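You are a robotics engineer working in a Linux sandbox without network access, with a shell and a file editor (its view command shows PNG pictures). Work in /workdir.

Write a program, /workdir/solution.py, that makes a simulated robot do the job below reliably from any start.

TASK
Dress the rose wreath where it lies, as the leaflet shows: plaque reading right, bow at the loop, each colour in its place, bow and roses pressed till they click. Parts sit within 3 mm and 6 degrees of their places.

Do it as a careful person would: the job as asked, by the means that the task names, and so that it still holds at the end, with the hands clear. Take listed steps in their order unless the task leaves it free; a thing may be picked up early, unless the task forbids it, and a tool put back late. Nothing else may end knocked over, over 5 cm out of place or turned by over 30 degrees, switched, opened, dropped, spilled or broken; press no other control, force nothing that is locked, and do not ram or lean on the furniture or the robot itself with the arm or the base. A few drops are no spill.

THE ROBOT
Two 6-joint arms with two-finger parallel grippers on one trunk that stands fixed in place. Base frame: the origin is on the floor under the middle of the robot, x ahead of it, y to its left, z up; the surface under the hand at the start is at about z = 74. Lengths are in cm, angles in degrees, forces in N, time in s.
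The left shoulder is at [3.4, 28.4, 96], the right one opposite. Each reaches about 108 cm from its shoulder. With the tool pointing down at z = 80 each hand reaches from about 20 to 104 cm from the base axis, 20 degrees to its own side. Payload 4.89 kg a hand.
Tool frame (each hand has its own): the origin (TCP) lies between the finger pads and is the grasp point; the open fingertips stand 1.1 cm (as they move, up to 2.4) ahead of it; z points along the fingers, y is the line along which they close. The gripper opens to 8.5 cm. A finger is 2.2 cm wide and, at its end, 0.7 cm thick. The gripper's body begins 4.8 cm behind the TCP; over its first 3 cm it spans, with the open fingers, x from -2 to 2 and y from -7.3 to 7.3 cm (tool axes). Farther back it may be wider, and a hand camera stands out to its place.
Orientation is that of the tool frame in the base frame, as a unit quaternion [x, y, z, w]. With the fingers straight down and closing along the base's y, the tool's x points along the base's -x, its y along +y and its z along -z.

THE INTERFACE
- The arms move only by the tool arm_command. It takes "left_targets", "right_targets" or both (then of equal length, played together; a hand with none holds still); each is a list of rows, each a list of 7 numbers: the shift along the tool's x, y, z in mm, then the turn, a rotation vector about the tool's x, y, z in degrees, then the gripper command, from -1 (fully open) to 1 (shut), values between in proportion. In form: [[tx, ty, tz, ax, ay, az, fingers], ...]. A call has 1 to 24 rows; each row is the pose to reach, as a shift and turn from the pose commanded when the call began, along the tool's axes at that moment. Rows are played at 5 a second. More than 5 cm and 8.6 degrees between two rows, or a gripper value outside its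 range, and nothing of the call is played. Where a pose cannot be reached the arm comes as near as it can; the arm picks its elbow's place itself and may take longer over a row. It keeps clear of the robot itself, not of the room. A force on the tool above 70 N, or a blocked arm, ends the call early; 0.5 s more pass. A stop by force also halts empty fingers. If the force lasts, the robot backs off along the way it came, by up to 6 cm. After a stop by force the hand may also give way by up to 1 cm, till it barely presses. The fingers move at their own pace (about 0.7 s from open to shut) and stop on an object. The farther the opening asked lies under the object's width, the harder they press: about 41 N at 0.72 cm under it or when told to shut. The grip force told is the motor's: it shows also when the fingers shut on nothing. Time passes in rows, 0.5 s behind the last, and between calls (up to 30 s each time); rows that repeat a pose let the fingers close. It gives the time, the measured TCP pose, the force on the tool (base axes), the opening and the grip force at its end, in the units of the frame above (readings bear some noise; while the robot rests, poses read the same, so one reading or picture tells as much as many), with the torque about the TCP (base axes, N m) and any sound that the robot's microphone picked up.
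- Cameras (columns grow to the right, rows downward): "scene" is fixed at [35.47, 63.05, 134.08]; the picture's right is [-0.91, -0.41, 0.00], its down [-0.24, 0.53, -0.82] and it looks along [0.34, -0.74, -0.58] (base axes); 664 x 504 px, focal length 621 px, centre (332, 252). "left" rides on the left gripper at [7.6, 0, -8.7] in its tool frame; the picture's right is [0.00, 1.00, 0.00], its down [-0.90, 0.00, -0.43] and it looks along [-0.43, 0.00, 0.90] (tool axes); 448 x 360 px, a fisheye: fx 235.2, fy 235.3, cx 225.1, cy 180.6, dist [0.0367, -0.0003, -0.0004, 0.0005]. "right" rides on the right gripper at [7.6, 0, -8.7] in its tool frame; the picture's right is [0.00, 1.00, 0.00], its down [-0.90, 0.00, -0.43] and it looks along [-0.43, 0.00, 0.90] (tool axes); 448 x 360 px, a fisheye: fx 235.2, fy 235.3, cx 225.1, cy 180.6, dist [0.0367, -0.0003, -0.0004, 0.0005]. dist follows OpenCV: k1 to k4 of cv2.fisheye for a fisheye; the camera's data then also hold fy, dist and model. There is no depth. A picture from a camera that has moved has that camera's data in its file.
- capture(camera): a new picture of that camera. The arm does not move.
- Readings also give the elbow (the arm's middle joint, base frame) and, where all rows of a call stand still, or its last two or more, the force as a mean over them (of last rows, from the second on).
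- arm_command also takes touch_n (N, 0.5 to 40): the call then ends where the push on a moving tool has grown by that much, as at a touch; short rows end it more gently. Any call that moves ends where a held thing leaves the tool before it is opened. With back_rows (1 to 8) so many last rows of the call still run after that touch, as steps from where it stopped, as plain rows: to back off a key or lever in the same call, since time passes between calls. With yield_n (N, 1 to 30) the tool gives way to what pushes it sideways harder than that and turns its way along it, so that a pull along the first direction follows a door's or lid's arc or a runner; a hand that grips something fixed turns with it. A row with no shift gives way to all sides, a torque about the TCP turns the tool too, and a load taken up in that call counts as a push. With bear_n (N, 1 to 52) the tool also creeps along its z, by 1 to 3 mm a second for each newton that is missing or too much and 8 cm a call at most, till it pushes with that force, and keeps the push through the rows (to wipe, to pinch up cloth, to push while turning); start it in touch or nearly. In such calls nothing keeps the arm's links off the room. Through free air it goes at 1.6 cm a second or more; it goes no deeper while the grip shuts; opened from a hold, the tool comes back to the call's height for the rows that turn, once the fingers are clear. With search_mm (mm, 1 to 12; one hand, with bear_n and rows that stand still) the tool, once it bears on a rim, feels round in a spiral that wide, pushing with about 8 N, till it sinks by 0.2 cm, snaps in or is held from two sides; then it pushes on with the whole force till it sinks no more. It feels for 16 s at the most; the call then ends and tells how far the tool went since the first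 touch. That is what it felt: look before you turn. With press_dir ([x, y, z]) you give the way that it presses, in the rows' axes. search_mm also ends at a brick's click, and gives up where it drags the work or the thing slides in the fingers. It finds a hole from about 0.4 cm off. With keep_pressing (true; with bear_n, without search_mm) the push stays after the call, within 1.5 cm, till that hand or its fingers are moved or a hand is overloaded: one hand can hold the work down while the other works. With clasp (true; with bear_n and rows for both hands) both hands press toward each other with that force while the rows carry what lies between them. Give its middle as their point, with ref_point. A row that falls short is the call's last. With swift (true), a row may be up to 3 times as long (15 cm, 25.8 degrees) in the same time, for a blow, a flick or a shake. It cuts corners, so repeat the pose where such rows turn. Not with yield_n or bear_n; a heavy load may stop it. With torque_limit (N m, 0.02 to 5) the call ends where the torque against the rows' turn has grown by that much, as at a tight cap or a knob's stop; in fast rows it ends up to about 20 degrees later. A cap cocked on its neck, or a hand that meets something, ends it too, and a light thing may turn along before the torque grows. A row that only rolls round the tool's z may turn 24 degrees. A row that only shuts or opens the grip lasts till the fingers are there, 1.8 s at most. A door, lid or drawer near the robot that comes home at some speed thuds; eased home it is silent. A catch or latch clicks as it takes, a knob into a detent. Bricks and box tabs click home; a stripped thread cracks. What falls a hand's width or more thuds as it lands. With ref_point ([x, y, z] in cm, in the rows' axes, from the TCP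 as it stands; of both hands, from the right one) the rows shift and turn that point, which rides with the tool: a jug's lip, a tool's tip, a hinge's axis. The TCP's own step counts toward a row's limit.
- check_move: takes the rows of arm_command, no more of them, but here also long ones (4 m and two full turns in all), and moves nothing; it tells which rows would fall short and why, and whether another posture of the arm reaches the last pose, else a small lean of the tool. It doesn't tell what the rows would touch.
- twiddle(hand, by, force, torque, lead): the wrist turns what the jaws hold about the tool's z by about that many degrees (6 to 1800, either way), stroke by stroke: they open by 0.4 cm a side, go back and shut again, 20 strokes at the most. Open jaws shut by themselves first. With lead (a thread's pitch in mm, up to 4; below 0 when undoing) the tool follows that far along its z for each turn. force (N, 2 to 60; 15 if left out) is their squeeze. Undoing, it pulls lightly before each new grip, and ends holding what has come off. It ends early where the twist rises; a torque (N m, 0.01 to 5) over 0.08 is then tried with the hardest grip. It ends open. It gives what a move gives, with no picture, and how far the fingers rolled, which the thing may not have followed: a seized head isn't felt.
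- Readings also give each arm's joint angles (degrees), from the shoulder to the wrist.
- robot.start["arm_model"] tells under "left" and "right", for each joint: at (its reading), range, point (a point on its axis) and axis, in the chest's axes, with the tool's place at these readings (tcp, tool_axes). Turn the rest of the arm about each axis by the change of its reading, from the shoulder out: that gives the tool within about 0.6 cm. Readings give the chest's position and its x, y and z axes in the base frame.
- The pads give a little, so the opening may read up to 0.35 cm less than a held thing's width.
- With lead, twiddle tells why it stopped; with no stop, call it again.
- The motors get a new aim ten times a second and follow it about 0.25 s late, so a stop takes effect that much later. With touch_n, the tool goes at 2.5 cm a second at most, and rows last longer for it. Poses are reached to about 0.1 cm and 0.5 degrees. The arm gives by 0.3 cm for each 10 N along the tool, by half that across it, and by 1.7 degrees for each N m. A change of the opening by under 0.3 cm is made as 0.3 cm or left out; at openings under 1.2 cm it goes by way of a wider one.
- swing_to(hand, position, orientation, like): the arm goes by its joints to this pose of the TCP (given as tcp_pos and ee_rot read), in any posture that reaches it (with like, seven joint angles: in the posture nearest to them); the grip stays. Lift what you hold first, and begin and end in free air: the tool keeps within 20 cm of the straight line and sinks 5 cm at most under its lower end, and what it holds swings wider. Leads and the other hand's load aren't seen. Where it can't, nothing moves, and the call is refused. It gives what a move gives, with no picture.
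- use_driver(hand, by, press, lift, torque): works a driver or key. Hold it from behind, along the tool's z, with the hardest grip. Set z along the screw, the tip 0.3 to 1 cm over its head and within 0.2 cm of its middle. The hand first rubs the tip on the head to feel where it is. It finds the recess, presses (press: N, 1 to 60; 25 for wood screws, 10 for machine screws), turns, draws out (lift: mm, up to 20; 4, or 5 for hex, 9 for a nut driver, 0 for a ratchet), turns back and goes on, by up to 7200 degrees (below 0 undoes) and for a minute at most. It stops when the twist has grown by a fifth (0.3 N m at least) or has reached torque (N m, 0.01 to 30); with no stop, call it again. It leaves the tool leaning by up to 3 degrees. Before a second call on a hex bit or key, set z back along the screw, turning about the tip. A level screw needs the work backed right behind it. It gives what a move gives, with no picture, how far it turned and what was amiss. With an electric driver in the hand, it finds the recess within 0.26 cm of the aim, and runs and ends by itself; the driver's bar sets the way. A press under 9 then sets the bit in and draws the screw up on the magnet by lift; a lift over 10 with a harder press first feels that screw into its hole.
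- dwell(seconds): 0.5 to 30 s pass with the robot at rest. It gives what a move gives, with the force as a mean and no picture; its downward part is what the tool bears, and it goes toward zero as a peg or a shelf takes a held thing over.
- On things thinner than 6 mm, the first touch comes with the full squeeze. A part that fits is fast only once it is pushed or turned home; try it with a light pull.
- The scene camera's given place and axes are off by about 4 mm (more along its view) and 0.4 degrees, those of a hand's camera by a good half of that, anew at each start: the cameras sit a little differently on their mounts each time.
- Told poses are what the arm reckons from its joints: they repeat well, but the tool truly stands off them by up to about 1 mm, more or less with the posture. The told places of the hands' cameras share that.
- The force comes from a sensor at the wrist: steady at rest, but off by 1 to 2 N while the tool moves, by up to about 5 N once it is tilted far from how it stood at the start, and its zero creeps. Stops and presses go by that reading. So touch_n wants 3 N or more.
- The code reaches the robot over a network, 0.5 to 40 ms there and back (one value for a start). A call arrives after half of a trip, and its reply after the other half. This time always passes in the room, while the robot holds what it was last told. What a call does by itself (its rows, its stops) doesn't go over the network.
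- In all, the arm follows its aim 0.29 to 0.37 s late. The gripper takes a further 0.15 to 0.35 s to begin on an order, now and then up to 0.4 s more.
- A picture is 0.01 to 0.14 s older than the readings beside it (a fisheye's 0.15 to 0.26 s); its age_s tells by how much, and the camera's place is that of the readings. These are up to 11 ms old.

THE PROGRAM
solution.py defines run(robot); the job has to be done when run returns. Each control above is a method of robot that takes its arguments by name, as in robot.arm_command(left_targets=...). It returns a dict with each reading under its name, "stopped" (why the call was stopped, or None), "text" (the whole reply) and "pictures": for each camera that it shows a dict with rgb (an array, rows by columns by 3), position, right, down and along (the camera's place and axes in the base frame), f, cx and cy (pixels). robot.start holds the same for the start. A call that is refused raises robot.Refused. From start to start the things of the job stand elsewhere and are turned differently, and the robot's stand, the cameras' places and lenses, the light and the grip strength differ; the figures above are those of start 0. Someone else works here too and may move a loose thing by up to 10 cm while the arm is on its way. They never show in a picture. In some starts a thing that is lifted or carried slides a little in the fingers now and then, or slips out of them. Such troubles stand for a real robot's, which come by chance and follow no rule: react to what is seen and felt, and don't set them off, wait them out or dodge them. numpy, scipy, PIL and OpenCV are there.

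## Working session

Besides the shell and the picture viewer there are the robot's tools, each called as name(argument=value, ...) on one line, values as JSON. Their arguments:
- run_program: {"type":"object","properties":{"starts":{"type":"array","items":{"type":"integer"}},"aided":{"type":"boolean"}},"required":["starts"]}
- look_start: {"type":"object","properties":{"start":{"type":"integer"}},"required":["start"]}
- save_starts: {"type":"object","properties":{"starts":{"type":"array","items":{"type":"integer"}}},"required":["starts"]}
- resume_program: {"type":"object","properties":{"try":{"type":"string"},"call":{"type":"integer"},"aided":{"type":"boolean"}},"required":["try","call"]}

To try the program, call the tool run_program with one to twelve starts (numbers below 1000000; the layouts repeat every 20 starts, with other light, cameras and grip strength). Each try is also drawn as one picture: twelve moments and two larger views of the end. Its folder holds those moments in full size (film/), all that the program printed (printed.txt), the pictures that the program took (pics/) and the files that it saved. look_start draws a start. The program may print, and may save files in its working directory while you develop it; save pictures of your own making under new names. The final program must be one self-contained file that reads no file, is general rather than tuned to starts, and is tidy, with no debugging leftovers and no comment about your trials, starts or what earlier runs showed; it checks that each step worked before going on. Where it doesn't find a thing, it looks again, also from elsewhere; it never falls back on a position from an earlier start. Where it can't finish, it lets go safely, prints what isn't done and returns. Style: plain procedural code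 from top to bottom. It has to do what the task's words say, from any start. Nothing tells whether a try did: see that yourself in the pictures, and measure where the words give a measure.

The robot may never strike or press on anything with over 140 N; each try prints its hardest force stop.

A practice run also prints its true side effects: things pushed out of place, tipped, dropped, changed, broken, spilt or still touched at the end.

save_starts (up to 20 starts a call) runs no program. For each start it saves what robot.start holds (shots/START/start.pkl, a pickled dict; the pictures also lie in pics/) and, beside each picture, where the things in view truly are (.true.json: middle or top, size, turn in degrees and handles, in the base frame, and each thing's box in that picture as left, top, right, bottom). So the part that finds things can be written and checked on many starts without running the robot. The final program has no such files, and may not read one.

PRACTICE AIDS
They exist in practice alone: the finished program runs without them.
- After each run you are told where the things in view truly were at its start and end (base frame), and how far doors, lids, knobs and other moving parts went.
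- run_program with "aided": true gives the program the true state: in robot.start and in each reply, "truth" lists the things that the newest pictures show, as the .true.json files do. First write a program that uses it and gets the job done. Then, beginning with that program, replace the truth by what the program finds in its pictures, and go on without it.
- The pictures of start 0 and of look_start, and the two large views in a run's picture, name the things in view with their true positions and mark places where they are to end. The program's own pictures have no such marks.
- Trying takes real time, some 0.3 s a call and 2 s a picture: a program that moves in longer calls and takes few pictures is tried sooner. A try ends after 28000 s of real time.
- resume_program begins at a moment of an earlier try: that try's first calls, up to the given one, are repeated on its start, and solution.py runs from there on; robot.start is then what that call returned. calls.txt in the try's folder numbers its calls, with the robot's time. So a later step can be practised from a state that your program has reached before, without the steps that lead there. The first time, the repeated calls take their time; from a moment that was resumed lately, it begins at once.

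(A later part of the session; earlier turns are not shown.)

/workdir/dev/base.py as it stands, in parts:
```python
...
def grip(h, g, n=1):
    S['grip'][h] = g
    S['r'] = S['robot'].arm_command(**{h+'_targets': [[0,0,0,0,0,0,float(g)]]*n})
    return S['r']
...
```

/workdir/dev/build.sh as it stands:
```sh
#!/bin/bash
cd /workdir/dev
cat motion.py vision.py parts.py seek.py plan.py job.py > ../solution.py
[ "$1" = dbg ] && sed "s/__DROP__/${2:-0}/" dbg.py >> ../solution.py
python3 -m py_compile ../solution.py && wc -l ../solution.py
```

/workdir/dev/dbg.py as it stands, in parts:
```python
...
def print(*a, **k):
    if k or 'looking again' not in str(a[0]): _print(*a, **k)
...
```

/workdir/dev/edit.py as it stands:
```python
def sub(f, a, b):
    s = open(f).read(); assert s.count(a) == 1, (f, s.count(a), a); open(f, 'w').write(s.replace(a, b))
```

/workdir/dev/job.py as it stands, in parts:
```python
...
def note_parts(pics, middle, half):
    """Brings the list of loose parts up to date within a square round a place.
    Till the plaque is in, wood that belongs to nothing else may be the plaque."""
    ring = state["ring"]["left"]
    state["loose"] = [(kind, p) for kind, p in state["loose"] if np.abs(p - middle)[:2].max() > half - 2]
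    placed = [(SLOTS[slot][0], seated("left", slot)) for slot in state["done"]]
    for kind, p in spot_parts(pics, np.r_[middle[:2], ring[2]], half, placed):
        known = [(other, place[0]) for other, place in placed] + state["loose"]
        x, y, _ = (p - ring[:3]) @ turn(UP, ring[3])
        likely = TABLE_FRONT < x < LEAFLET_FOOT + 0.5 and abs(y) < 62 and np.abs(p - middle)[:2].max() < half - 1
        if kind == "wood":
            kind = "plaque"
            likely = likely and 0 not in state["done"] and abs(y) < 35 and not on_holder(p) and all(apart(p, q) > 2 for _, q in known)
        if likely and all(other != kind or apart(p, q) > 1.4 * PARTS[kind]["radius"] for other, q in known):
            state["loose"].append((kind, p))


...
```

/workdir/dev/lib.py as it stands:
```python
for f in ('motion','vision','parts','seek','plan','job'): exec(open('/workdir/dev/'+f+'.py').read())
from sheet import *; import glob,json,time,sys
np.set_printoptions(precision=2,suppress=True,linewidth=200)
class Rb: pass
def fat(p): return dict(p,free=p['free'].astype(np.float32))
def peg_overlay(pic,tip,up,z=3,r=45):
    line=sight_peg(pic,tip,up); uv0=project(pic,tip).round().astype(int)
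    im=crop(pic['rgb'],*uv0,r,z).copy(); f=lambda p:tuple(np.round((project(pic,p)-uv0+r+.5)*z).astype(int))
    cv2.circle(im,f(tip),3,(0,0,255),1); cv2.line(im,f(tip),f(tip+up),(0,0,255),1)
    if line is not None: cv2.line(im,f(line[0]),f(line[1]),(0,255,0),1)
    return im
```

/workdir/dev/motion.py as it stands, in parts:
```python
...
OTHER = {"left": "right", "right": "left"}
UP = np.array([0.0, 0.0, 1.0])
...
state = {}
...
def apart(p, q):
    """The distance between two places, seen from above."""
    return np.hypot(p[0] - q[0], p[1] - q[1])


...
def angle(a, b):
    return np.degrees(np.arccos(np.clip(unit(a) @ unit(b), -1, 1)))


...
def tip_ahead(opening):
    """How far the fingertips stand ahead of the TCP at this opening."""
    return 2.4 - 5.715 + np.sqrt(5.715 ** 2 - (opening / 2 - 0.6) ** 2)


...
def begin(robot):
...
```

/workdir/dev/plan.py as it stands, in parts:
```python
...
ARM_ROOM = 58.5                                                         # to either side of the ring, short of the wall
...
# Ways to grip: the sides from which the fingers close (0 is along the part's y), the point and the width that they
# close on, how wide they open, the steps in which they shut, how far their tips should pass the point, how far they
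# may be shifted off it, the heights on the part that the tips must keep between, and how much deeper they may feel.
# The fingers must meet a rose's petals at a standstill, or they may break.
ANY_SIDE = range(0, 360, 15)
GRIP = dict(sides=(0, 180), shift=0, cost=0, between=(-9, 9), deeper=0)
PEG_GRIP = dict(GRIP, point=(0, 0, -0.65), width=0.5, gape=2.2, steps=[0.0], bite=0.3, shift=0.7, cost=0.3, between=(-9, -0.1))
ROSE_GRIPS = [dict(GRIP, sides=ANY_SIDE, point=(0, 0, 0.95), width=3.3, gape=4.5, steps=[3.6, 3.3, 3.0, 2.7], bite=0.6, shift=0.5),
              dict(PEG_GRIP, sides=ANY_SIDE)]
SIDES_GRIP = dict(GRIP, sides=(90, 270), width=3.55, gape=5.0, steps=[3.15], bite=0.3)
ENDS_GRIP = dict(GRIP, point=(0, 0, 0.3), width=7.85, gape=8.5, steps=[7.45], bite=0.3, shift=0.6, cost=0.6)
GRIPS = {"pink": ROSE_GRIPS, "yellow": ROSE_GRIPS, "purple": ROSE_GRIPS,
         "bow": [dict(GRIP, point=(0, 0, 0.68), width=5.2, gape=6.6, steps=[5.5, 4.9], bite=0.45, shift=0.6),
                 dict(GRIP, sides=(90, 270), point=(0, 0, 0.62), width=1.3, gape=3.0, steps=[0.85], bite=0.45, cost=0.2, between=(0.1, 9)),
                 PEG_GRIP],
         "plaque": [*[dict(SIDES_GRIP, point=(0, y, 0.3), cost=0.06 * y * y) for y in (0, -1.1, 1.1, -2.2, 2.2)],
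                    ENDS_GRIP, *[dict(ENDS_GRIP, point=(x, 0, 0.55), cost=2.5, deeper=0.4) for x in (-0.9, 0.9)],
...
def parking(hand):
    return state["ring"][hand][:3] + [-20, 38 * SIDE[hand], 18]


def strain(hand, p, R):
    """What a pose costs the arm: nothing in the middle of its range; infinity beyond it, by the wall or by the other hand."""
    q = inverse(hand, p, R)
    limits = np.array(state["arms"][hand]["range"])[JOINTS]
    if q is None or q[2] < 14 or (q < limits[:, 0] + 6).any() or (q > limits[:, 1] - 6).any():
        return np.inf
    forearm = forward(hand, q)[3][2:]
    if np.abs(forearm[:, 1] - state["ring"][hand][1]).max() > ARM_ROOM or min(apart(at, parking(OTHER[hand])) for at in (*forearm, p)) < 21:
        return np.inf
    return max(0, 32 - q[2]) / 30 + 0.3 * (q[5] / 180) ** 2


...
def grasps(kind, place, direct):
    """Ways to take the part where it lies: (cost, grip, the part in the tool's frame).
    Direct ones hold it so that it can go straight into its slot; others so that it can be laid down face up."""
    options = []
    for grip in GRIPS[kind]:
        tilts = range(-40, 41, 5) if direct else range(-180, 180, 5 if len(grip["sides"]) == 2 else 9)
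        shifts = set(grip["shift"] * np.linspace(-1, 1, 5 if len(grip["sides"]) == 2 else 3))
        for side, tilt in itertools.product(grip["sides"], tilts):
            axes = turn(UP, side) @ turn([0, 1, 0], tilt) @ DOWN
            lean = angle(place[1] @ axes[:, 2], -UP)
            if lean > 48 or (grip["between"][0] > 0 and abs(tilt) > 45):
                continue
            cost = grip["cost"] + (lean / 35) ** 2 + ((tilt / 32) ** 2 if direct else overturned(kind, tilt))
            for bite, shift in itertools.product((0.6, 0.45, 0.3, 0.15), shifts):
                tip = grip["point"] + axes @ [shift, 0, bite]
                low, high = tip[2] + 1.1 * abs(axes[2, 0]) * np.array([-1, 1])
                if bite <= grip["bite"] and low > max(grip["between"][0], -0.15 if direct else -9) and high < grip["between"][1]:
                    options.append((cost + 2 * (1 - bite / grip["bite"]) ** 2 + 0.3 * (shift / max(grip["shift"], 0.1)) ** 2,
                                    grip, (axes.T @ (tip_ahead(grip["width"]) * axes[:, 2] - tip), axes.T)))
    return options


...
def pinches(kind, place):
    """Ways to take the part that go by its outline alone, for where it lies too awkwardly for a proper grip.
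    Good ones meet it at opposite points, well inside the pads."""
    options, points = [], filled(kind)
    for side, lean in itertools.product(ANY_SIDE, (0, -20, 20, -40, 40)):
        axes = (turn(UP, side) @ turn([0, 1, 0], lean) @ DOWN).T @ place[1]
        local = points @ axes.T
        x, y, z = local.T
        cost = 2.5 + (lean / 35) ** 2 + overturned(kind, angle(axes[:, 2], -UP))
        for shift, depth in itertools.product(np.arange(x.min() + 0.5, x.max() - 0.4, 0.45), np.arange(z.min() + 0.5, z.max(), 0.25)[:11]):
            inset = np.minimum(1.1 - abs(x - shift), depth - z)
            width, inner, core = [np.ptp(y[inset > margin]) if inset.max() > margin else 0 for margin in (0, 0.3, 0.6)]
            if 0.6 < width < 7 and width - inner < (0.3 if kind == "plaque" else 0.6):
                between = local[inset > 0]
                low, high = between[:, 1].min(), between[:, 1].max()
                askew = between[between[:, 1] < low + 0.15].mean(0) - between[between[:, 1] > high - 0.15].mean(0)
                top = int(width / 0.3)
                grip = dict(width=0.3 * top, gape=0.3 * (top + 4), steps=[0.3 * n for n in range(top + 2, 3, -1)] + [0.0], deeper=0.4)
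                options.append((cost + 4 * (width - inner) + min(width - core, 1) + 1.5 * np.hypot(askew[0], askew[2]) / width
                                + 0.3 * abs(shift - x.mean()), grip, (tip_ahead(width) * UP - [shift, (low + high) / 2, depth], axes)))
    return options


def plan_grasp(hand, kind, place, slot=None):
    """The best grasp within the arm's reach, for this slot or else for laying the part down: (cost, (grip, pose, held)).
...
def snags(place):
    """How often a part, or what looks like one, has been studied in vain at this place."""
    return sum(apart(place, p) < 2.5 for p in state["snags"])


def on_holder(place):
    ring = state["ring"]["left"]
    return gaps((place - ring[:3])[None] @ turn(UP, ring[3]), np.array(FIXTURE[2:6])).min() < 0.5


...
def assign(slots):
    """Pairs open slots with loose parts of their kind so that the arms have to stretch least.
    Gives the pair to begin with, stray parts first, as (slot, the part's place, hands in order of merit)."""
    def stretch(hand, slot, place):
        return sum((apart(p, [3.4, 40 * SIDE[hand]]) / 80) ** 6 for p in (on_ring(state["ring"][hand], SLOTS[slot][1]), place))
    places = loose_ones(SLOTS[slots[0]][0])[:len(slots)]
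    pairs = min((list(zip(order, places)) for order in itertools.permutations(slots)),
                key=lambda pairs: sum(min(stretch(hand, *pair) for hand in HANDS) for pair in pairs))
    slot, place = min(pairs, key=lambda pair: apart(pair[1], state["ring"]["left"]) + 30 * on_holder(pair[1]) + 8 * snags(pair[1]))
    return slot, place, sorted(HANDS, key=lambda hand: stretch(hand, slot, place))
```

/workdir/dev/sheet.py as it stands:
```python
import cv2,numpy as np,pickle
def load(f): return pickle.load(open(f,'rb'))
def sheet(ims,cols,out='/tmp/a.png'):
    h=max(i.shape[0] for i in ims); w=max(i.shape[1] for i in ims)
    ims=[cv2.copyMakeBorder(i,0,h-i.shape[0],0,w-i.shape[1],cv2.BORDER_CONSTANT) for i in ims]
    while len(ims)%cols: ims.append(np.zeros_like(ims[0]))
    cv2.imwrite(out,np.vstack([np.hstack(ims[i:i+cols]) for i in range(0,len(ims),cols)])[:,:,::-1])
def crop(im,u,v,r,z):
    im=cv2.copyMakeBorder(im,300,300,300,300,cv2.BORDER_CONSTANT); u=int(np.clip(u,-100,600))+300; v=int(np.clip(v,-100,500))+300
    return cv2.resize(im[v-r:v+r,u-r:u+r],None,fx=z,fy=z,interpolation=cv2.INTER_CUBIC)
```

```bash
cd /workdir/dev; cat > /tmp/e.py <<'EOF'
from edit import sub
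sub('plan.py', '''# close on, how wide they open, the steps in which they shut, how far their tips should pass the point, how far they
# may be shifted off it, the heights on the part that the tips must keep between, and how much deeper they may feel.
''', '''# close on, how wide they open, the steps in which they shut, how far their tips should pass the point, how far they
# may be shifted off it, how far they may be tilted from the part's z, the heights on the part that the tips must
# keep between, and how much deeper they may feel.
''')
sub('plan.py', '''GRIP = dict(sides=(0, 180), shift=0, cost=0, between=(-9, 9), deeper=0)
PEG_GRIP = dict(GRIP, point=(0, 0, -0.65), width=0.5, gape=2.2, steps=[0.0], bite=0.3, shift=0.7, cost=0.3, between=(-9, -0.1))
ROSE_GRIPS = [dict(GRIP, sides=ANY_SIDE, point=(0, 0, 0.95), width=3.3, gape=4.5, steps=[3.6, 3.3, 3.0, 2.7], bite=0.6, shift=0.5),
              dict(PEG_GRIP, sides=ANY_SIDE)]
SIDES_GRIP = dict(GRIP, sides=(90, 270), width=3.55, gape=5.0, steps=[3.15], bite=0.3)
ENDS_GRIP = dict(GRIP, point=(0, 0, 0.3), width=7.85, gape=8.5, steps=[7.45], bite=0.3, shift=0.6, cost=0.6)
GRIPS = {"pink": ROSE_GRIPS, "yellow": ROSE_GRIPS, "purple": ROSE_GRIPS,
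         "bow": [dict(GRIP, point=(0, 0, 0.68), width=5.2, gape=6.6, steps=[5.5, 4.9], bite=0.45, shift=0.6),
                 dict(GRIP, sides=(90, 270), point=(0, 0, 0.62), width=1.3, gape=3.0, steps=[0.85], bite=0.45, cost=0.2, between=(0.1, 9)),
                 PEG_GRIP],
''', '''GRIP = dict(sides=(0, 180), shift=0, cost=0, tilts=(0, 180), between=(-9, 9), deeper=0)
PEG_GRIP = dict(GRIP, point=(0, 0, -0.65), width=0.5, gape=2.2, steps=[0.0], bite=0.3, shift=0.7, cost=0.3,
                tilts=(70, 180), between=(-9, -0.1))
PETALS_GRIP = dict(GRIP, sides=ANY_SIDE, point=(0, 0, 0.95), width=3.3, gape=4.5, steps=[3.6, 3.3, 3.0, 2.7],
                   bite=0.6, shift=0.5)
LOOPS_GRIP = dict(GRIP, point=(0, 0, 0.68), width=5.2, gape=6.6, steps=[5.5, 4.9], bite=0.45, shift=0.6)
KNOT_GRIP = dict(GRIP, sides=(90, 270), point=(0, 0, 0.62), width=1.3, gape=3.0, steps=[0.85], bite=0.45, cost=0.2,
                 tilts=(0, 45), between=(0.1, 9))
SIDES_GRIP = dict(GRIP, sides=(90, 270), width=3.55, gape=5.0, steps=[3.15], bite=0.3)
ENDS_GRIP = dict(GRIP, point=(0, 0, 0.3), width=7.85, gape=8.5, steps=[7.45], bite=0.3, shift=0.6, cost=0.6)
ROSE_GRIPS = [PETALS_GRIP, dict(PEG_GRIP, sides=ANY_SIDE)]
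GRIPS = {"pink": ROSE_GRIPS, "yellow": ROSE_GRIPS, "purple": ROSE_GRIPS, "bow": [LOOPS_GRIP, KNOT_GRIP, PEG_GRIP],
''')
sub('plan.py', '''if lean > 48 or (grip["between"][0] > 0 and abs(tilt) > 45):''', '''if lean > 48 or not grip["tilts"][0] <= abs(tilt) <= grip["tilts"][1]:''')
sub('plan.py', '''    if np.abs(forearm[:, 1] - state["ring"][hand][1]).max() > ARM_ROOM or min(apart(at, parking(OTHER[hand])) for at in (*forearm, p)) < 21:
        return np.inf
''', '''    by_wall = np.abs(forearm[:, 1] - state["ring"][hand][1]).max() > ARM_ROOM
    if by_wall or min(apart(at, parking(OTHER[hand])) for at in (*forearm, p)) < 21:
        return np.inf
''')
sub('plan.py', '''        for shift, depth in itertools.product(np.arange(x.min() + 0.5, x.max() - 0.4, 0.45), np.arange(z.min() + 0.5, z.max(), 0.25)[:11]):
''', '''        shifts, depths = np.arange(x.min() + 0.5, x.max() - 0.4, 0.45), np.arange(z.min() + 0.5, z.max(), 0.25)[:11]
        for shift, depth in itertools.product(shifts, depths):
''')
sub('plan.py', '''                grip = dict(width=0.3 * top, gape=0.3 * (top + 4), steps=[0.3 * n for n in range(top + 2, 3, -1)] + [0.0], deeper=0.4)
                options.append((cost + 4 * (width - inner) + min(width - core, 1) + 1.5 * np.hypot(askew[0], askew[2]) / width
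                                + 0.3 * abs(shift - x.mean()), grip, (tip_ahead(width) * UP - [shift, (low + high) / 2, depth], axes)))
''', '''                steps = [0.3 * n for n in range(top + 2, 3, -1)] + [0.0]
                shaky = 4 * (width - inner) + min(width - core, 1) + 1.5 * np.hypot(askew[0], askew[2]) / width
                options.append((cost + shaky + 0.3 * abs(shift - x.mean()),
                                dict(width=0.3 * top, gape=0.3 * (top + 4), steps=steps, deeper=0.4),
                                (tip_ahead(width) * UP - [shift, (low + high) / 2, depth], axes)))
''')
sub('plan.py', '''    slot, place = min(pairs, key=lambda pair: apart(pair[1], state["ring"]["left"]) + 30 * on_holder(pair[1]) + 8 * snags(pair[1]))
''', '''    middle = state["ring"]["left"]
    slot, place = min(pairs, key=lambda pair: apart(pair[1], middle) + 30 * on_holder(pair[1]) + 8 * snags(pair[1]))
''')
sub('job.py', '''            kind = "plaque"
            likely = likely and 0 not in state["done"] and abs(y) < 35 and not on_holder(p) and all(apart(p, q) > 2 for _, q in known)
''', '''            kind, alone = "plaque", not on_holder(p) and all(apart(p, q) > 2 for _, q in known)
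            likely = likely and alone and abs(y) < 35 and 0 not in state["done"]
''')
EOF
PYTHONPATH=. python3 /tmp/e.py && ./build.sh; cat t12.py | head -45
```

```text
1485 ../solution.py
for f in ('motion','vision','parts','seek','plan'): exec(open(f+'.py').read())
from sheet import *; import glob,json,time,sys
np.set_printoptions(precision=1,suppress=True,linewidth=200)
class Rb: pass
def true_place(t,C):
    """approximate pose from the truth record"""
    kind=[k for k in PARTS if k in t['name']][0]; c=np.array(t['centre']); tilt=t['tilt']; R=turn(UP,t['yaw']+90)
    if kind=='bow':
        R=R@(turn([0,1,0],tilt) if tilt>45 else turn([1,0,0],tilt)); off=[-1.1,0,.12]
        if tilt<45 and R[:2,2]@(C+[10,18,0]-c)[:2]>0: R=turn(UP,t['yaw']+90)@turn([1,0,0],-tilt)
    elif kind=='plaque':
        R=R@turn([0,1,0],tilt); off=[0,0,-.1]
        rest=C+[10,-18,0]
        if R[:2,2]@(rest-c)[:2]>0: R=turn(UP,t['yaw']+90)@turn([0,1,0],-tilt)
    else:
        off=[0,0,.4]; rel=c-C; blk=np.array([np.clip(rel[0],-8,2),np.sign(rel[1])*np.clip(abs(rel[1]),13.5,22.5)])
        away=rel[:2]-blk; R=turn(UP,np.degrees(np.arctan2(away[1],away[0])))@turn([0,1,0],tilt)
    return kind,(c-R@off,R)
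for s in range(20):
    rb=Rb(); rb.start=load(f'../shots/{s}/start.pkl'); begin(rb)
    T={}
    for f in sorted(glob.glob(f'../shots/{s}/pics/*.true.json')):
        for t in json.load(open(f))['things']: T[(t['name'],tuple(t['centre']))]=t
    T=list(T.values()); C=np.array([t for t in T if 'ring' in t['name']][0]['centre'])+[-1.4,0,.7]
    P=[true_place(t,C) for t in T if any(k in t['name'] for k in('rose','bow','plaque'))]
    state.update(ring={h:np.r_[C,0] for h in HANDS},done=[],loose=[(k,p+R[:,2]*PARTS[k]['middle']) for k,(p,R) in P])
    out=[]; t0=time.time()
    for kind in ('plaque','bow','pink','yellow','purple'):
        while True:
            slots=[i for i,(k,_) in enumerate(SLOTS) if k==kind and i not in state['done']]
            if not slots: break
            slot,g,hands=assign(slots); i=[j for j,(_,p) in enumerate(state['loose']) if p is g][0]; state['loose'].pop(i); _,place=P.pop(i)
            h=hands[0]
            for direct in (True,False):
                c,g=plan_grasp(h,kind,place,slot if direct else None)
                if not g: out.append(f'{kind}!!NONE')
                elif (c>.8 and kind in('bow','plaque')) or c>1.7 or not direct:
                    grip,(p,R),held=g; tilt=angle(held[1][:,2],-UP); gc=held[0]+held[1]@np.array(grip["point"])
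                    out.append(f"{kind[:2] if direct else 'RELAY'}{h[0]} t{angle(place[1][:,2],UP):.0f} w{grip['width']} l{angle(R[:,2],-UP):.0f}+{tilt:.0f} b{tip_ahead(grip['width'])-gc[2]:.2f} s{gc[0]:.1f} c{c:.1f}")
                if c<2.2: break
            state['done'].append(slot)
    print(s,'%.0fs'%(time.time()-t0),' | '.join(out),flush=True)
```

```bash
cd /workdir/dev; cat > t42.py <<'EOF'
exec(open('lib.py').read())
rb=Rb(); rb.start=load('../shots/8/start.pkl'); begin(rb)
o=load(sorted(glob.glob('../runs/022_start68/*_over.pkl'))[0]); state.update(ring=o['ring'],done=[0,1],loose=[])
for n in ('0171','0344','0463'):
    x=load(f'../runs/022_start68/{n}_part.pkl'); pl=x['place']; print(n,pl[0]-o['ring']['left'][:3],pl[1][:,2])
    for slot in (4,None):
        c,g=plan_grasp('left','pink',pl,slot)
        print('  ',slot,'%.1f'%c, g and ('bite' in g[0],round(g[0]['width'],1),'lean %.0f'%angle(g[1][1][:,2],-UP),'y',g[1][1][:,1]))
EOF
python3 t42.py; grep -v "parts \[" ../runs/022_start68/log.txt | grep -A14 "#463 fit" | cut -c1-140; timeout 500 python3 t12.py | cut -c1-200
```

```text
0171 [-10.53  20.49  -0.65] [ 0.68 -0.46  0.57]
   4 2.7 (True, 3.3, 'lean 36', 'y', array([0.44, 0.88, 0.18]))
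   None 0.8 (True, 3.3, 'lean 20', 'y', array([0.44, 0.88, 0.18]))
0344 [-10.04  19.29  -0.71] [ 0.65 -0.51  0.57]
   4 inf None
   None 1.4 (True, 3.3, 'lean 19', 'y', array([0.39, 0.86, 0.32]))
0463 [-10.02  18.56  -0.64] [ 0.75 -0.39  0.53]
   4 inf None
   None 0.8 (True, 3.3, 'lean 18', 'y', array([0.25, 0.92, 0.31]))
1055s/780/#463 fit pink [56.11 21.97 75.74] err [ 0.01 -0.03 -0.06] tilt 58/51 q 0.95
1056s/780/#463 plan left 4 True NONE
1057s/780/#463 plan left None PINCH c4.1 w1.8 lean 0+58 bite -0.34 shift -0.1
1066s/789/#466 feel 0.16 [ 0.03 -0.08]
1073s/794/#470 took 2.2 11.9 cmd 1.8
1075s/795/#471 STOPPED stopped in row 3 (left hand): the held thing left the tool; the commanded pose is now the measured one
1075s/795/#471 dress TROUBLE stopped in row 3 (left hand): the held thing left the tool; the commanded pose is now the measured one
1134s/827/#496 fit pink [55.43 22.78 75.72] err [-0.17  0.08 -0.08] tilt 43/51 q 0.98
1136s/827/#496 plan left 4 direct c4.1 w3.3 lean 22+30 bite 0.15 shift -0.5
1138s/827/#496 plan left None RELAY c2.4 w3.3 lean 20+36 bite 0.30 shift -0.5
1158s/843/#502 took 3.24 8.1 cmd 3.0
1177s/858/#510 laid down
1177s/858/#510 == done [0, 1, 2, 3]
1191s/867/#516 fit pink [41.93 11.45 74.98] err [-0.07 -0.05 -0.02] tilt 52/51 q 0.96
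1191s/867/#516 plan left 4 direct c1.2 w3.3 lean 27+25 bite 0.60 shift 0.0
0 2s 
1 4s bol t30 w1.3 l30+0 b0.45 s0.0 c1.0
2 5s plr t28 w7.85 l13+15 b0.30 s0.3 c3.2 | RELAYr t28 w7.85 l12+40 b0.30 s-0.6 c1.2
3 4s plr t27 w7.85 l17+10 b0.30 s0.3 c1.1
4 2s bol t30 w1.3 l20+10 b0.30 s0.0 c1.0
5 4s plr t27 w7.85 l17+10 b0.30 s0.3 c1.5 | bol t58 w5.2 l18+40 b0.15 s-0.0 c3.6 | RELAYl t58 w5.2 l2+60 b0.45 s0.0 c0.0
6 4s bol t30 w1.3 l15+15 b0.15 s-0.0 c1.5
7 4s bol t58 w5.2 l18+40 b0.30 s0.6 c2.5 | RELAYl t58 w5.2 l2+60 b0.45 s0.6 c0.3
8 4s plr t27 w7.85 l7+20 b0.15 s0.3 c2.0 | bol t30 w1.3 l20+10 b0.30 s0.0 c0.9
9 3s plr t27 w7.85 l17+10 b0.30 s-0.3 c1.1 | bow!!NONE | RELAYl t58 w5.2 l2+60 b0.45 s0.3 c0.3 | yel t63 w3.3 l38+25 b0.60 s0.0 c1.8
10 4s bol t30 w1.3 l20+10 b0.30 s0.0 c1.0
11 5s plr t27 w7.85 l12+15 b0.30 s-0.6 c2.2 | RELAYr t27 w7.85 l2+25 b0.30 s-0.0 c0.7 | bol t30 w1.3 l20+10 b0.30 s0.0 c1.0
12 4s plr t27 w7.85 l27+0 b0.30 s0.0 c1.8 | bol t58 w5.2 l18+40 b0.30 s0.3 c2.9 | RELAYl t58 w5.2 l2+60 b0.45 s0.6 c0.4
13 3s 
14 2s bol t58 w5.2 l28+30 b0.30 s0.0 c1.8 | pur t63 w3.3 l33+30 b0.60 s-0.0 c1.8
15 2s pll t0 w7.85 l0+0 b0.30 s0.0 c0.8 | bol t58 w5.2 l18+40 b0.30 s0.3 c2.1
16 3s plr t0 w7.85 l0+0 b0.30 s-0.3 c0.9 | yel t63 w3.3 l33+30 b0.60 s-0.0 c1.8
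17 3s 
18 3s 
19 2s plr t27 w7.85 l17+10 b0.30 s0.6 c2.1 | bol t30 w1.3 l30+0 b0.30 s0.0 c1.3
```

```bash
cd /workdir/dev; ./build.sh; cp ../solution.py final_a.py.bak; tail -25 ../solution.py
```

```text
1485 ../solution.py
                feel_down(hand, (np.r_[p[:2], state["ring"][hand][2] - 1], R), 0.4)
                let_go(hand)
    for hand in HANDS:
        stand_aside(hand)
    go(state["home"], within=3)


def run(robot):
    begin(robot)
    try:
        find_ring([corrected(pic, np.zeros(6)) for pic in robot.start["pictures"].values()])
        for _ in range(3):
            if len(state["done"]) < len(SLOTS):
                for kind in ("plaque", "bow", "pink", "yellow", "purple"):
                    fill(kind)
                look_over()
    except (GiveUp, Trouble, robot.Refused) as reason:
        print("stopped:", reason)
    try:
        if state["ring"]:
            withdraw()
    except (GiveUp, Trouble, robot.Refused) as reason:
        print("the hands are not back:", reason)
    missing = [kind for slot, (kind, _) in enumerate(SLOTS) if slot not in state["done"]]
    print("not done: " + ", ".join(missing) if missing else "the wreath is dressed")
```

run_program(starts=[100,101,102,103,104,105,106,107,108,109,110,111], aided=false)

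```text
start 100: the program ran to its end; ended at 720 s after 375 calls; force stops 0; side effects: none; picture: runs/023_start100/film.png
truly, at the start (base frame, cm): welcome plaque middle [85.9, -19.5, 75.8], turned -90.0 degrees; pink wreath rose middle [66.4, -23.3, 76.2], turned -170.0 degrees; yellow wreath rose middle [61.8, 14.0, 75.4], turned 144.0 degrees; purple wreath rose middle [80.0, 20.6, 75.8], turned 163.0 degrees; pink wreath rose middle [76.4, 13.5, 76.5], turned -90.0 degrees; yellow wreath rose middle [79.6, -23.2, 75.8], turned -63.0 degrees; purple wreath rose middle [63.4, -15.7, 75.4], turned 130.0 degrees; pink wreath rose middle [64.3, 26.3, 76.2], turned 50.0 degrees; yellow wreath rose middle [79.7, -16.6, 76.2], turned 127.0 degrees; card bow middle [84.9, 16.5, 76.2], turned -90.0 degrees; wreath ring middle [77.3, -1.5, 75.5], turned -90.0 degrees; wreath project board middle [78.9, -1.5, 75.0], turned -90.0 degrees
truly, at the end (base frame, cm): welcome plaque middle [75.9, -1.4, 76.1], turned -91.0 degrees; pink wreath rose middle [81.5, -6.2, 76.6], turned -133.0 degrees; yellow wreath rose middle [81.6, 3.3, 76.6], turned 125.0 degrees; purple wreath rose middle [72.2, 5.0, 76.6], turned 180.0 degrees; pink wreath rose middle [77.2, 5.9, 76.6], turned -82.0 degrees; yellow wreath rose middle [68.9, 1.2, 76.6], turned 15.0 degrees; purple wreath rose middle [72.1, -7.8, 76.6], turned 68.0 degrees; pink wreath rose middle [68.9, -3.9, 76.6], turned 43.0 degrees; yellow wreath rose middle [77.1, -8.7, 76.6], turned -178.0 degrees; card bow middle [82.3, -1.4, 76.4], turned -90.0 degrees; wreath ring middle [77.3, -1.4, 75.5], turned -90.0 degrees; wreath project board middle [78.9, -1.5, 75.0], turned -90.0 degrees
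the wreath is dressed

start 101: the program ran to its end; ended at 1002 s after 526 calls; force stops 0; side effects: none; picture: runs/023_start101/film.png
truly, at the start (base frame, cm): welcome plaque middle [83.4, -21.0, 75.5], turned -19.0 degrees; pink wreath rose middle [65.3, -30.3, 75.8], turned 106.0 degrees; yellow wreath rose middle [64.4, 8.5, 76.5], turned -90.0 degrees; purple wreath rose middle [71.4, 14.5, 76.5], turned -90.0 degrees; pink wreath rose middle [71.4, 8.5, 76.5], turned -90.0 degrees; yellow wreath rose middle [71.4, -27.5, 76.5], turned -90.0 degrees; purple wreath rose middle [57.6, -23.8, 75.4], turned -153.0 degrees; pink wreath rose middle [62.3, 22.4, 76.2], turned 97.0 degrees; yellow wreath rose middle [71.4, -21.5, 76.5], turned -90.0 degrees; card bow middle [77.9, 14.5, 75.9], turned -52.0 degrees; wreath ring middle [72.3, -6.5, 75.5], turned -90.0 degrees; wreath project board middle [73.9, -6.5, 75.0], turned -90.0 degrees
truly, at the end (base frame, cm): welcome plaque middle [70.9, -6.4, 76.1], turned -90.0 degrees; pink wreath rose middle [76.6, -11.0, 76.6], turned -122.0 degrees; yellow wreath rose middle [76.5, -1.5, 76.6], turned -50.0 degrees; purple wreath rose middle [67.1, 0.0, 76.6], turned 147.0 degrees; pink wreath rose middle [72.1, 1.0, 76.6], turned 136.0 degrees; yellow wreath rose middle [72.3, -13.6, 76.6], turned -14.0 degrees; purple wreath rose middle [67.3, -12.8, 76.6], turned 158.0 degrees; pink wreath rose middle [64.0, -9.0, 76.6], turned 110.0 degrees; yellow wreath rose middle [63.9, -3.9, 76.6], turned 103.0 degrees; card bow middle [77.3, -6.3, 76.4], turned -89.0 degrees; wreath ring middle [72.3, -6.3, 75.5], turned -89.0 degrees; wreath project board middle [73.9, -6.5, 75.0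], turned -90.0 degrees
plaque: stopped in row 6 (right hand): the held thing left the tool; the commanded pose is now the measured one; looking again
pink: stopped in row 6 (left hand): the held thing left the tool; the commanded pose is now the measured one; looking again
pink: stopped in row 13 (left hand): the held thing left the tool; the commanded pose is now the measured one; looking again
yellow: stopped in row 15 (right hand): the held thing left the tool; the commanded pose is now the measured one; looking again
the wreath is dressed

start 102: the program ran to its end; ended at 758 s after 397 calls; force stops 0; side effects: none; picture: runs/023_start102/film.png
truly, at the start (base frame, cm): welcome plaque middle [76.8, -7.4, 75.5], turned -179.0 degrees; pink wreath rose middle [52.0, -8.7, 75.4], turned -49.0 degrees; yellow wreath rose middle [51.8, 25.1, 75.4], turned -129.0 degrees; purple wreath rose middle [66.4, 29.5, 76.5], turned -90.0 degrees; pink wreath rose middle [66.4, 23.5, 76.5], turned -90.0 degrees; yellow wreath rose middle [69.2, -12.6, 75.8], turned -131.0 degrees; purple wreath rose middle [59.4, -6.5, 76.5], turned -90.0 degrees; pink wreath rose middle [59.4, 34.1, 76.2], turned -74.0 degrees; yellow wreath rose middle [69.3, -5.0, 75.8], turned -78.0 degrees; card bow middle [79.3, 29.7, 75.9], turned -42.0 degrees; wreath ring middle [67.3, 8.5, 75.5], turned -90.0 degrees; wreath project board middle [68.9, 8.5, 75.0], turned -90.0 degrees
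truly, at the end (base frame, cm): welcome plaque middle [65.9, 8.6, 76.1], turned -90.0 degrees; pink wreath rose middle [59.0, 6.1, 76.6], turned -25.0 degrees; yellow wreath rose middle [58.9, 11.1, 76.6], turned 148.0 degrees; purple wreath rose middle [62.2, 15.0, 76.6], turned -41.0 degrees; pink wreath rose middle [67.2, 15.9, 76.6], turned -118.0 degrees; yellow wreath rose middle [67.2, 1.3, 76.6], turned -75.0 degrees; purple wreath rose middle [62.2, 2.2, 76.6], turned -149.0 degrees; pink wreath rose middle [71.6, 3.9, 76.6], turned -106.0 degrees; yellow wreath rose middle [71.6, 13.4, 76.6], turned -120.0 degrees; card bow middle [72.3, 8.6, 76.4], turned -90.0 degrees; wreath ring middle [67.3, 8.6, 75.5], turned -90.0 degrees; wreath project board middle [68.9, 8.5, 75.0], turned -90.0 degrees
the wreath is dressed

start 103: the program ran to its end; ended at 898 s after 476 calls; force stops 0; side effects: none; picture: runs/023_start103/film.png
truly, at the start (base frame, cm): welcome plaque middle [75.1, -6.1, 75.5], turned 14.0 degrees; pink wreath rose middle [60.6, -19.2, 76.2], turned 23.0 degrees; yellow wreath rose middle [50.7, 17.1, 75.4], turned -173.0 degrees; purple wreath rose middle [66.4, 29.5, 76.5], turned -90.0 degrees; pink wreath rose middle [66.4, 23.5, 76.5], turned -90.0 degrees; yellow wreath rose middle [69.3, -12.7, 75.8], turned -25.0 degrees; purple wreath rose middle [52.3, -6.9, 75.4], turned -115.0 degrees; pink wreath rose middle [52.3, 31.1, 75.4], turned -23.0 degrees; yellow wreath rose middle [66.4, -6.5, 76.5], turned -90.0 degrees; card bow middle [76.6, 26.3, 76.2], turned -90.0 degrees; wreath ring middle [67.3, 8.5, 75.5], turned -90.0 degrees; wreath project board middle [68.9, 8.5, 75.0], turned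 -90.0 degrees; wreath leaflet middle [96.5, 8.5, 87.3], turned -88.0 degrees; floral paper pad middle [96.9, 62.0, 75.3], turned -97.0 degrees; script paper pad middle [97.4, 62.5, 74.4], turned -86.0 degrees
truly, at the end (base frame, cm): welcome plaque middle [65.9, 8.5, 76.1], turned -90.0 degrees; pink wreath rose middle [59.0, 6.0, 76.6], turned -96.0 degrees; yellow wreath rose middle [71.6, 13.4, 76.6], turned 124.0 degrees; purple wreath rose middle [62.2, 14.9, 76.6], turned -146.0 degrees; pink wreath rose middle [71.6, 3.9, 76.6], turned -39.0 degrees; yellow wreath rose middle [67.3, 1.3, 76.6], turned 15.0 degrees; purple wreath rose middle [62.3, 2.1, 76.6], turned -179.0 degrees; pink wreath rose middle [67.1, 15.9, 76.6], turned -78.0 degrees; yellow wreath rose middle [58.9, 11.0, 76.6], turned -82.0 degrees; card bow middle [72.3, 8.6, 76.4], turned -89.0 degrees; wreath ring middle [67.4, 8.6, 75.5], turned -89.0 degrees; wreath project board middle [68.9, 8.5, 75.0], turned -90.0 degrees; wreath leaflet middle [96.5, 8.5, 87.3], turned -88.0 degrees; floral paper pad middle [96.9, 62.0, 75.3], turned -97.0 degrees; script paper pad middle [97.4, 62.5, 74.4], turned -86.0 degrees
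pink: stopped in row 16 (right hand): the held thing left the tool; the commanded pose is now the measured one; looking again
purple: stopped in row 13 (left hand): the held thing left the tool; the commanded pose is now the measured one; looking again
purple: stopped in row 11 (left hand): the held thing left the tool; the commanded pose is now the measured one; looking again
the wreath is dressed

start 104: the program ran to its end; ended at 825 s after 428 calls; force stops 0; side effects: none; picture: runs/023_start104/film.png
truly, at the start (base frame, cm): welcome plaque middle [76.1, -19.4, 75.5], turned -166.0 degrees; pink wreath rose middle [54.4, -22.5, 76.5], turned -90.0 degrees; yellow wreath rose middle [48.6, 17.5, 75.4], turned -130.0 degrees; purple wreath rose middle [64.3, 20.3, 75.8], turned -158.0 degrees; pink wreath rose middle [61.4, 13.5, 76.5], turned -90.0 degrees; yellow wreath rose middle [68.1, -21.1, 76.2], turned 40.0 degrees; purple wreath rose middle [47.7, -16.7, 75.4], turned 38.0 degrees; pink wreath rose middle [54.0, 29.1, 76.2], turned 141.0 degrees; yellow wreath rose middle [61.4, -16.5, 76.5], turned -90.0 degrees; card bow middle [71.2, 19.8, 75.9], turned -128.0 degrees; wreath ring middle [62.3, -1.5, 75.5], turned -90.0 degrees; wreath project board middle [63.9, -1.5, 75.0], turned -90.0 degrees
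truly, at the end (base frame, cm): welcome plaque middle [60.9, -1.5, 76.1], turned -90.0 degrees; pink wreath rose middle [66.6, -6.2, 76.6], turned -76.0 degrees; yellow wreath rose middle [66.5, 3.4, 76.6], turned -129.0 degrees; purple wreath rose middle [57.1, 4.9, 76.6], turned -150.0 degrees; pink wreath rose middle [62.1, 5.9, 76.6], turned -87.0 degrees; yellow wreath rose middle [62.2, -8.7, 76.6], turned 94.0 degrees; purple wreath rose middle [57.2, -7.9, 76.6], turned -24.0 degrees; pink wreath rose middle [53.9, -4.0, 76.6], turned 134.0 degrees; yellow wreath rose middle [53.9, 1.0, 76.6], turned 21.0 degrees; card bow middle [67.3, -1.4, 76.4], turned -90.0 degrees; wreath ring middle [62.3, -1.4, 75.5], turned -90.0 degrees; wreath project board middle [63.9, -1.5, 75.0], turned -90.0 degrees
plaque: stopped in row 8 (right hand): the held thing left the tool; the commanded pose is now the measured one; looking again
the wreath is dressed

start 105: the program ran to its end; ended at 999 s after 503 calls; force stops 0; side effects: none; picture: runs/023_start105/film.png
truly, at the start (base frame, cm): welcome plaque middle [83.8, -14.8, 75.5], turned 124.0 degrees; pink wreath rose middle [64.4, -17.5, 76.5], turned -90.0 degrees; yellow wreath rose middle [57.8, 11.1, 75.4], turned 28.0 degrees; purple wreath rose middle [71.4, 24.5, 76.5], turned -90.0 degrees; pink wreath rose middle [71.4, 18.5, 76.5], turned -90.0 degrees; yellow wreath rose middle [71.4, -17.5, 76.5], turned -90.0 degrees; purple wreath rose middle [56.1, -15.7, 75.4], turned -32.0 degrees; pink wreath rose middle [59.6, 25.9, 76.2], turned 35.0 degrees; yellow wreath rose middle [74.6, -11.4, 75.8], turned -94.0 degrees; card bow middle [84.2, 19.3, 76.4], turned -103.0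 degrees; wreath ring middle [72.3, 3.5, 75.5], turned -90.0 degrees; wreath project board middle [73.9, 3.5, 75.0], turned -90.0 degrees; wreath leaflet middle [101.4, 9.7, 87.3], turned -88.0 degrees
truly, at the end (base frame, cm): welcome plaque middle [70.9, 3.3, 76.1], turned -89.0 degrees; pink wreath rose middle [76.6, -1.3, 76.6], turned -78.0 degrees; yellow wreath rose middle [76.5, 8.2, 76.6], turned 31.0 degrees; purple wreath rose middle [67.2, 9.7, 76.6], turned 179.0 degrees; pink wreath rose middle [72.1, 10.7, 76.6], turned -177.0 degrees; yellow wreath rose middle [63.9, 5.8, 76.6], turned 4.0 degrees; purple wreath rose middle [67.3, -3.1, 76.6], turned 88.0 degrees; pink wreath rose middle [64.0, 0.8, 76.6], turned 46.0 degrees; yellow wreath rose middle [72.3, -3.9, 76.6], turned -74.0 degrees; card bow middle [77.3, 3.4, 76.4], turned -89.0 degrees; wreath ring middle [72.4, 3.4, 75.5], turned -89.0 degrees; wreath project board middle [73.9, 3.5, 75.0], turned -90.0 degrees; wreath leaflet middle [101.4, 9.7, 87.3], turned -88.0 degrees
bow: stopped in row 23 (left hand): the held thing left the tool; the commanded pose is now the measured one; looking again
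purple: stopped in row 5 (left hand): the held thing left the tool; the commanded pose is now the measured one; looking again
the wreath is dressed

start 106: the program ran to its end; ended at 747 s after 385 calls; force stops 0; side effects: none; picture: runs/023_start106/film.png
truly, at the start (base frame, cm): welcome plaque middle [76.5, -14.3, 75.5], turned 177.0 degrees; pink wreath rose middle [51.7, -27.5, 76.2], turned -62.0 degrees; yellow wreath rose middle [46.4, 12.8, 75.4], turned 15.0 degrees; purple wreath rose middle [61.4, 19.5, 76.5], turned -90.0 degrees; pink wreath rose middle [61.4, 13.5, 76.5], turned -90.0 degrees; yellow wreath rose middle [64.9, -23.2, 76.2], turned -63.0 degrees; purple wreath rose middle [49.7, -17.2, 76.2], turned -84.0 degrees; pink wreath rose middle [49.3, 20.8, 76.2], turned -33.0 degrees; yellow wreath rose middle [61.4, -16.5, 76.5], turned -90.0 degrees; card bow middle [75.0, 17.8, 75.9], turned -3.0 degrees; lace bobbin middle [94.4, -57.5, 78.5], turned 90.0 degrees; wreath ring middle [62.3, -1.5, 75.5], turned -90.0 degrees; wreath project board middle [63.9, -1.5, 75.0], turned -90.0 degrees
truly, at the end (base frame, cm): welcome plaque middle [61.0, -1.4, 76.1], turned -90.0 degrees; pink wreath rose middle [66.6, -6.1, 76.6], turned 7.0 degrees; yellow wreath rose middle [66.6, 3.4, 76.6], turned 40.0 degrees; purple wreath rose middle [57.2, 5.0, 76.6], turned -31.0 degrees; pink wreath rose middle [62.2, 5.9, 76.6], turned -75.0 degrees; yellow wreath rose middle [62.2, -8.6, 76.6], turned 14.0 degrees; purple wreath rose middle [57.2, -7.8, 76.6], turned -144.0 degrees; pink wreath rose middle [54.0, -3.9, 76.6], turned -16.0 degrees; yellow wreath rose middle [54.0, 1.2, 76.6], turned -7.0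 degrees; card bow middle [67.3, -1.3, 76.4], turned -91.0 degrees; lace bobbin middle [94.4, -57.5, 78.5], turned 90.0 degrees; wreath ring middle [62.4, -1.3, 75.5], turned -90.0 degrees; wreath project board middle [63.9, -1.5, 75.0], turned -90.0 degrees
the wreath is dressed

start 107: the program ran to its end; ended at 752 s after 405 calls; force stops 0; side effects: none; picture: runs/023_start107/film.png
truly, at the start (base frame, cm): welcome plaque middle [82.6, -4.3, 75.5], turned -101.0 degrees; pink wreath rose middle [56.5, -16.2, 76.2], turned 149.0 degrees; yellow wreath rose middle [52.4, 23.3, 75.4], turned 120.0 degrees; purple wreath rose middle [66.4, 29.5, 76.5], turned -90.0 degrees; pink wreath rose middle [66.4, 23.5, 76.5], turned -90.0 degrees; yellow wreath rose middle [66.4, -12.5, 76.5], turned -90.0 degrees; purple wreath rose middle [54.3, -6.9, 76.2], turned -116.0 degrees; pink wreath rose middle [58.6, 36.5, 76.2], turned -131.0 degrees; yellow wreath rose middle [73.0, -6.9, 76.2], turned 103.0 degrees; card bow middle [79.0, 25.8, 76.4], turned -56.0 degrees; wreath ring middle [67.3, 8.5, 75.5], turned -90.0 degrees; wreath project board middle [68.9, 8.5, 75.0], turned -90.0 degrees
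truly, at the end (base frame, cm): welcome plaque middle [65.9, 8.3, 76.1], turned -90.0 degrees; pink wreath rose middle [59.0, 5.8, 76.6], turned 166.0 degrees; yellow wreath rose middle [71.6, 13.1, 76.6], turned 107.0 degrees; purple wreath rose middle [62.2, 14.8, 76.6], turned -45.0 degrees; pink wreath rose middle [67.2, 15.7, 76.6], turned -149.0 degrees; yellow wreath rose middle [67.2, 1.1, 76.6], turned -2.0 degrees; purple wreath rose middle [62.2, 2.0, 76.6], turned 174.0 degrees; pink wreath rose middle [71.6, 3.6, 76.6], turned -89.0 degrees; yellow wreath rose middle [58.9, 10.9, 76.6], turned -160.0 degrees; card bow middle [72.3, 8.4, 76.4], turned -89.0 degrees; wreath ring middle [67.3, 8.4, 75.5], turned -90.0 degrees; wreath project board middle [68.9, 8.5, 75.0], turned -90.0 degrees
yellow: the part is not where it was; looking again
the wreath is dressed

start 108: the program ran to its end; ended at 841 s after 442 calls; force stops 0; side effects: none; picture: runs/023_start108/film.png
truly, at the start (base frame, cm): welcome plaque middle [79.1, -17.5, 75.5], turned -164.0 degrees; pink wreath rose middle [58.2, -25.3, 76.2], turned -112.0 degrees; yellow wreath rose middle [53.5, 18.7, 75.4], turned -164.0 degrees; purple wreath rose middle [66.4, 24.5, 76.5], turned -90.0 degrees; pink wreath rose middle [66.4, 18.5, 76.5], turned -90.0 degrees; yellow wreath rose middle [70.6, -18.2, 76.2], turned -110.0 degrees; purple wreath rose middle [59.4, -11.5, 76.5], turned -90.0 degrees; pink wreath rose middle [54.9, 24.3, 76.2], turned 162.0 degrees; yellow wreath rose middle [71.9, -9.5, 76.2], turned -105.0 degrees; card bow middle [79.2, 19.3, 75.9], turned -5.0 degrees; wreath ring middle [67.3, 3.5, 75.5], turned -90.0 degrees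; wreath project board middle [68.9, 3.5, 75.0], turned -90.0 degrees
truly, at the end (base frame, cm): welcome plaque middle [65.9, 3.3, 76.1], turned -90.0 degrees; pink wreath rose middle [71.6, -1.3, 76.6], turned -9.0 degrees; yellow wreath rose middle [71.5, 8.2, 76.6], turned 131.0 degrees; purple wreath rose middle [62.2, 9.7, 76.6], turned -47.0 degrees; pink wreath rose middle [67.1, 10.7, 76.6], turned -107.0 degrees; yellow wreath rose middle [67.3, -3.9, 76.6], turned -24.0 degrees; purple wreath rose middle [62.3, -3.1, 76.6], turned -149.0 degrees; pink wreath rose middle [59.0, 0.8, 76.6], turned 106.0 degrees; yellow wreath rose middle [58.9, 5.8, 76.6], turned -45.0 degrees; card bow middle [72.3, 3.4, 76.4], turned -90.0 degrees; wreath ring middle [67.4, 3.4, 75.5], turned -89.0 degrees; wreath project board middle [68.9, 3.5, 75.0], turned -90.0 degrees
bow: stopped in row 4 (left hand): the held thing left the tool; the commanded pose is now the measured one; looking again
bow: stopped in row 14 (left hand): the held thing left the tool; the commanded pose is now the measured one; looking again
the wreath is dressed

start 109: the program ran to its end; ended at 912 s after 465 calls; force stops 0; side effects: none; picture: runs/023_start109/film.png
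truly, at the start (base frame, cm): welcome plaque middle [81.6, -17.1, 75.5], turned 11.0 degrees; pink wreath rose middle [64.8, -26.2, 76.2], turned -87.0 degrees; yellow wreath rose middle [57.6, 21.6, 75.3], turned -67.0 degrees; purple wreath rose middle [71.4, 24.5, 76.5], turned -90.0 degrees; pink wreath rose middle [71.4, 18.5, 76.5], turned -90.0 degrees; yellow wreath rose middle [71.4, -17.5, 76.5], turned -90.0 degrees; purple wreath rose middle [60.8, -11.5, 76.2], turned 135.0 degrees; pink wreath rose middle [64.4, 24.5, 76.5], turned -90.0 degrees; yellow wreath rose middle [71.4, -11.5, 76.5], turned -90.0 degrees; card bow middle [76.5, 24.5, 76.4], turned 72.0 degrees; wreath ring middle [72.3, 3.5, 75.5], turned -90.0 degrees; wreath project board middle [73.9, 3.5, 75.0], turned -90.0 degrees
truly, at the end (base frame, cm): welcome plaque middle [70.9, 3.4, 76.1], turned -91.0 degrees; pink wreath rose middle [76.5, -1.3, 76.6], turned -3.0 degrees; yellow wreath rose middle [76.6, 8.2, 76.6], turned -91.0 degrees; purple wreath rose middle [67.2, 9.9, 76.6], turned -44.0 degrees; pink wreath rose middle [72.2, 10.7, 76.6], turned -84.0 degrees; yellow wreath rose middle [72.1, -3.8, 76.6], turned -14.0 degrees; purple wreath rose middle [67.1, -2.9, 76.6], turned 30.0 degrees; pink wreath rose middle [63.9, 1.0, 76.6], turned -88.0 degrees; yellow wreath rose middle [63.9, 6.0, 76.6], turned -46.0 degrees; card bow middle [77.3, 3.4, 76.4], turned -90.0 degrees; wreath ring middle [72.3, 3.5, 75.5], turned -90.0 degrees; wreath project board middle [73.9, 3.5, 75.0], turned -90.0 degrees
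purple: stopped in row 8 (right hand): the held thing left the tool; the commanded pose is now the measured one; looking again
purple: stopped in row 22 (right hand): the held thing left the tool; the commanded pose is now the measured one; looking again
the wreath is dressed

start 110: the program ran to its end; ended at 727 s after 375 calls; force stops 0; side effects: none; picture: runs/023_start110/film.png
truly, at the start (base frame, cm): welcome plaque middle [66.7, -12.9, 75.5], turned -80.0 degrees; pink wreath rose middle [47.8, -19.6, 75.4], turned -110.0 degrees; yellow wreath rose middle [45.9, 22.8, 75.4], turned -33.0 degrees; purple wreath rose middle [61.4, 24.5, 76.5], turned -90.0 degrees; pink wreath rose middle [61.4, 18.5, 76.5], turned -90.0 degrees; yellow wreath rose middle [61.4, -17.5, 76.5], turned -90.0 degrees; purple wreath rose middle [44.8, -12.5, 75.4], turned -5.0 degrees; pink wreath rose middle [47.4, 31.0, 75.4], turned 76.0 degrees; yellow wreath rose middle [61.4, -11.5, 76.5], turned -90.0 degrees; card bow middle [67.4, 18.5, 75.9], turned -111.0 degrees; wreath ring middle [62.3, 3.5, 75.5], turned -90.0 degrees; wreath project board middle [63.9, 3.5, 75.0], turned -90.0 degrees
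truly, at the end (base frame, cm): welcome plaque middle [60.9, 3.6, 76.1], turned -90.0 degrees; pink wreath rose middle [66.6, -1.1, 76.6], turned -17.0 degrees; yellow wreath rose middle [66.5, 8.5, 76.6], turned -1.0 degrees; purple wreath rose middle [57.1, 10.0, 76.6], turned -43.0 degrees; pink wreath rose middle [62.1, 10.9, 76.6], turned -137.0 degrees; yellow wreath rose middle [62.2, -3.6, 76.6], turned -45.0 degrees; purple wreath rose middle [57.3, -2.8, 76.6], turned -75.0 degrees; pink wreath rose middle [54.0, 1.0, 76.6], turned 27.0 degrees; yellow wreath rose middle [53.9, 6.1, 76.6], turned -14.0 degrees; card bow middle [67.3, 3.7, 76.4], turned -90.0 degrees; wreath ring middle [62.3, 3.7, 75.5], turned -89.0 degrees; wreath project board middle [63.9, 3.5, 75.0], turned -90.0 degrees
the wreath is dressed

start 111: the program ran to its end; ended at 729 s after 383 calls; force stops 0; side effects: none; picture: runs/023_start111/film.png
truly, at the start (base frame, cm): welcome plaque middle [87.6, -7.4, 75.5], turned 179.0 degrees; pink wreath rose middle [64.0, -8.4, 76.2], turned 11.0 degrees; yellow wreath rose middle [69.4, 23.5, 76.5], turned -90.0 degrees; purple wreath rose middle [76.4, 29.5, 76.5], turned -90.0 degrees; pink wreath rose middle [76.4, 23.5, 76.5], turned -90.0 degrees; yellow wreath rose middle [76.4, -12.5, 76.5], turned -90.0 degrees; purple wreath rose middle [69.4, -6.5, 76.5], turned -90.0 degrees; pink wreath rose middle [68.6, 33.9, 76.2], turned 81.0 degrees; yellow wreath rose middle [76.4, -6.5, 76.5], turned -90.0 degrees; card bow middle [85.3, 23.2, 75.9], turned -102.0 degrees; wreath ring middle [77.3, 8.5, 75.5], turned -90.0 degrees; wreath project board middle [78.9, 8.5, 75.0], turned -90.0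 degrees
truly, at the end (base frame, cm): welcome plaque middle [75.9, 8.3, 76.1], turned -91.0 degrees; pink wreath rose middle [68.9, 5.9, 76.6], turned 37.0 degrees; yellow wreath rose middle [81.6, 13.1, 76.6], turned -98.0 degrees; purple wreath rose middle [72.3, 14.8, 76.6], turned -50.0 degrees; pink wreath rose middle [77.3, 15.6, 76.6], turned -102.0 degrees; yellow wreath rose middle [77.1, 1.1, 76.6], turned 16.0 degrees; purple wreath rose middle [72.1, 2.0, 76.6], turned -150.0 degrees; pink wreath rose middle [81.5, 3.5, 76.6], turned -175.0 degrees; yellow wreath rose middle [69.0, 11.0, 76.6], turned -71.0 degrees; card bow middle [82.3, 8.3, 76.4], turned -91.0 degrees; wreath ring middle [77.3, 8.3, 75.5], turned -91.0 degrees; wreath project board middle [78.9, 8.5, 75.0], turned -90.0 degrees
the wreath is dressed
```

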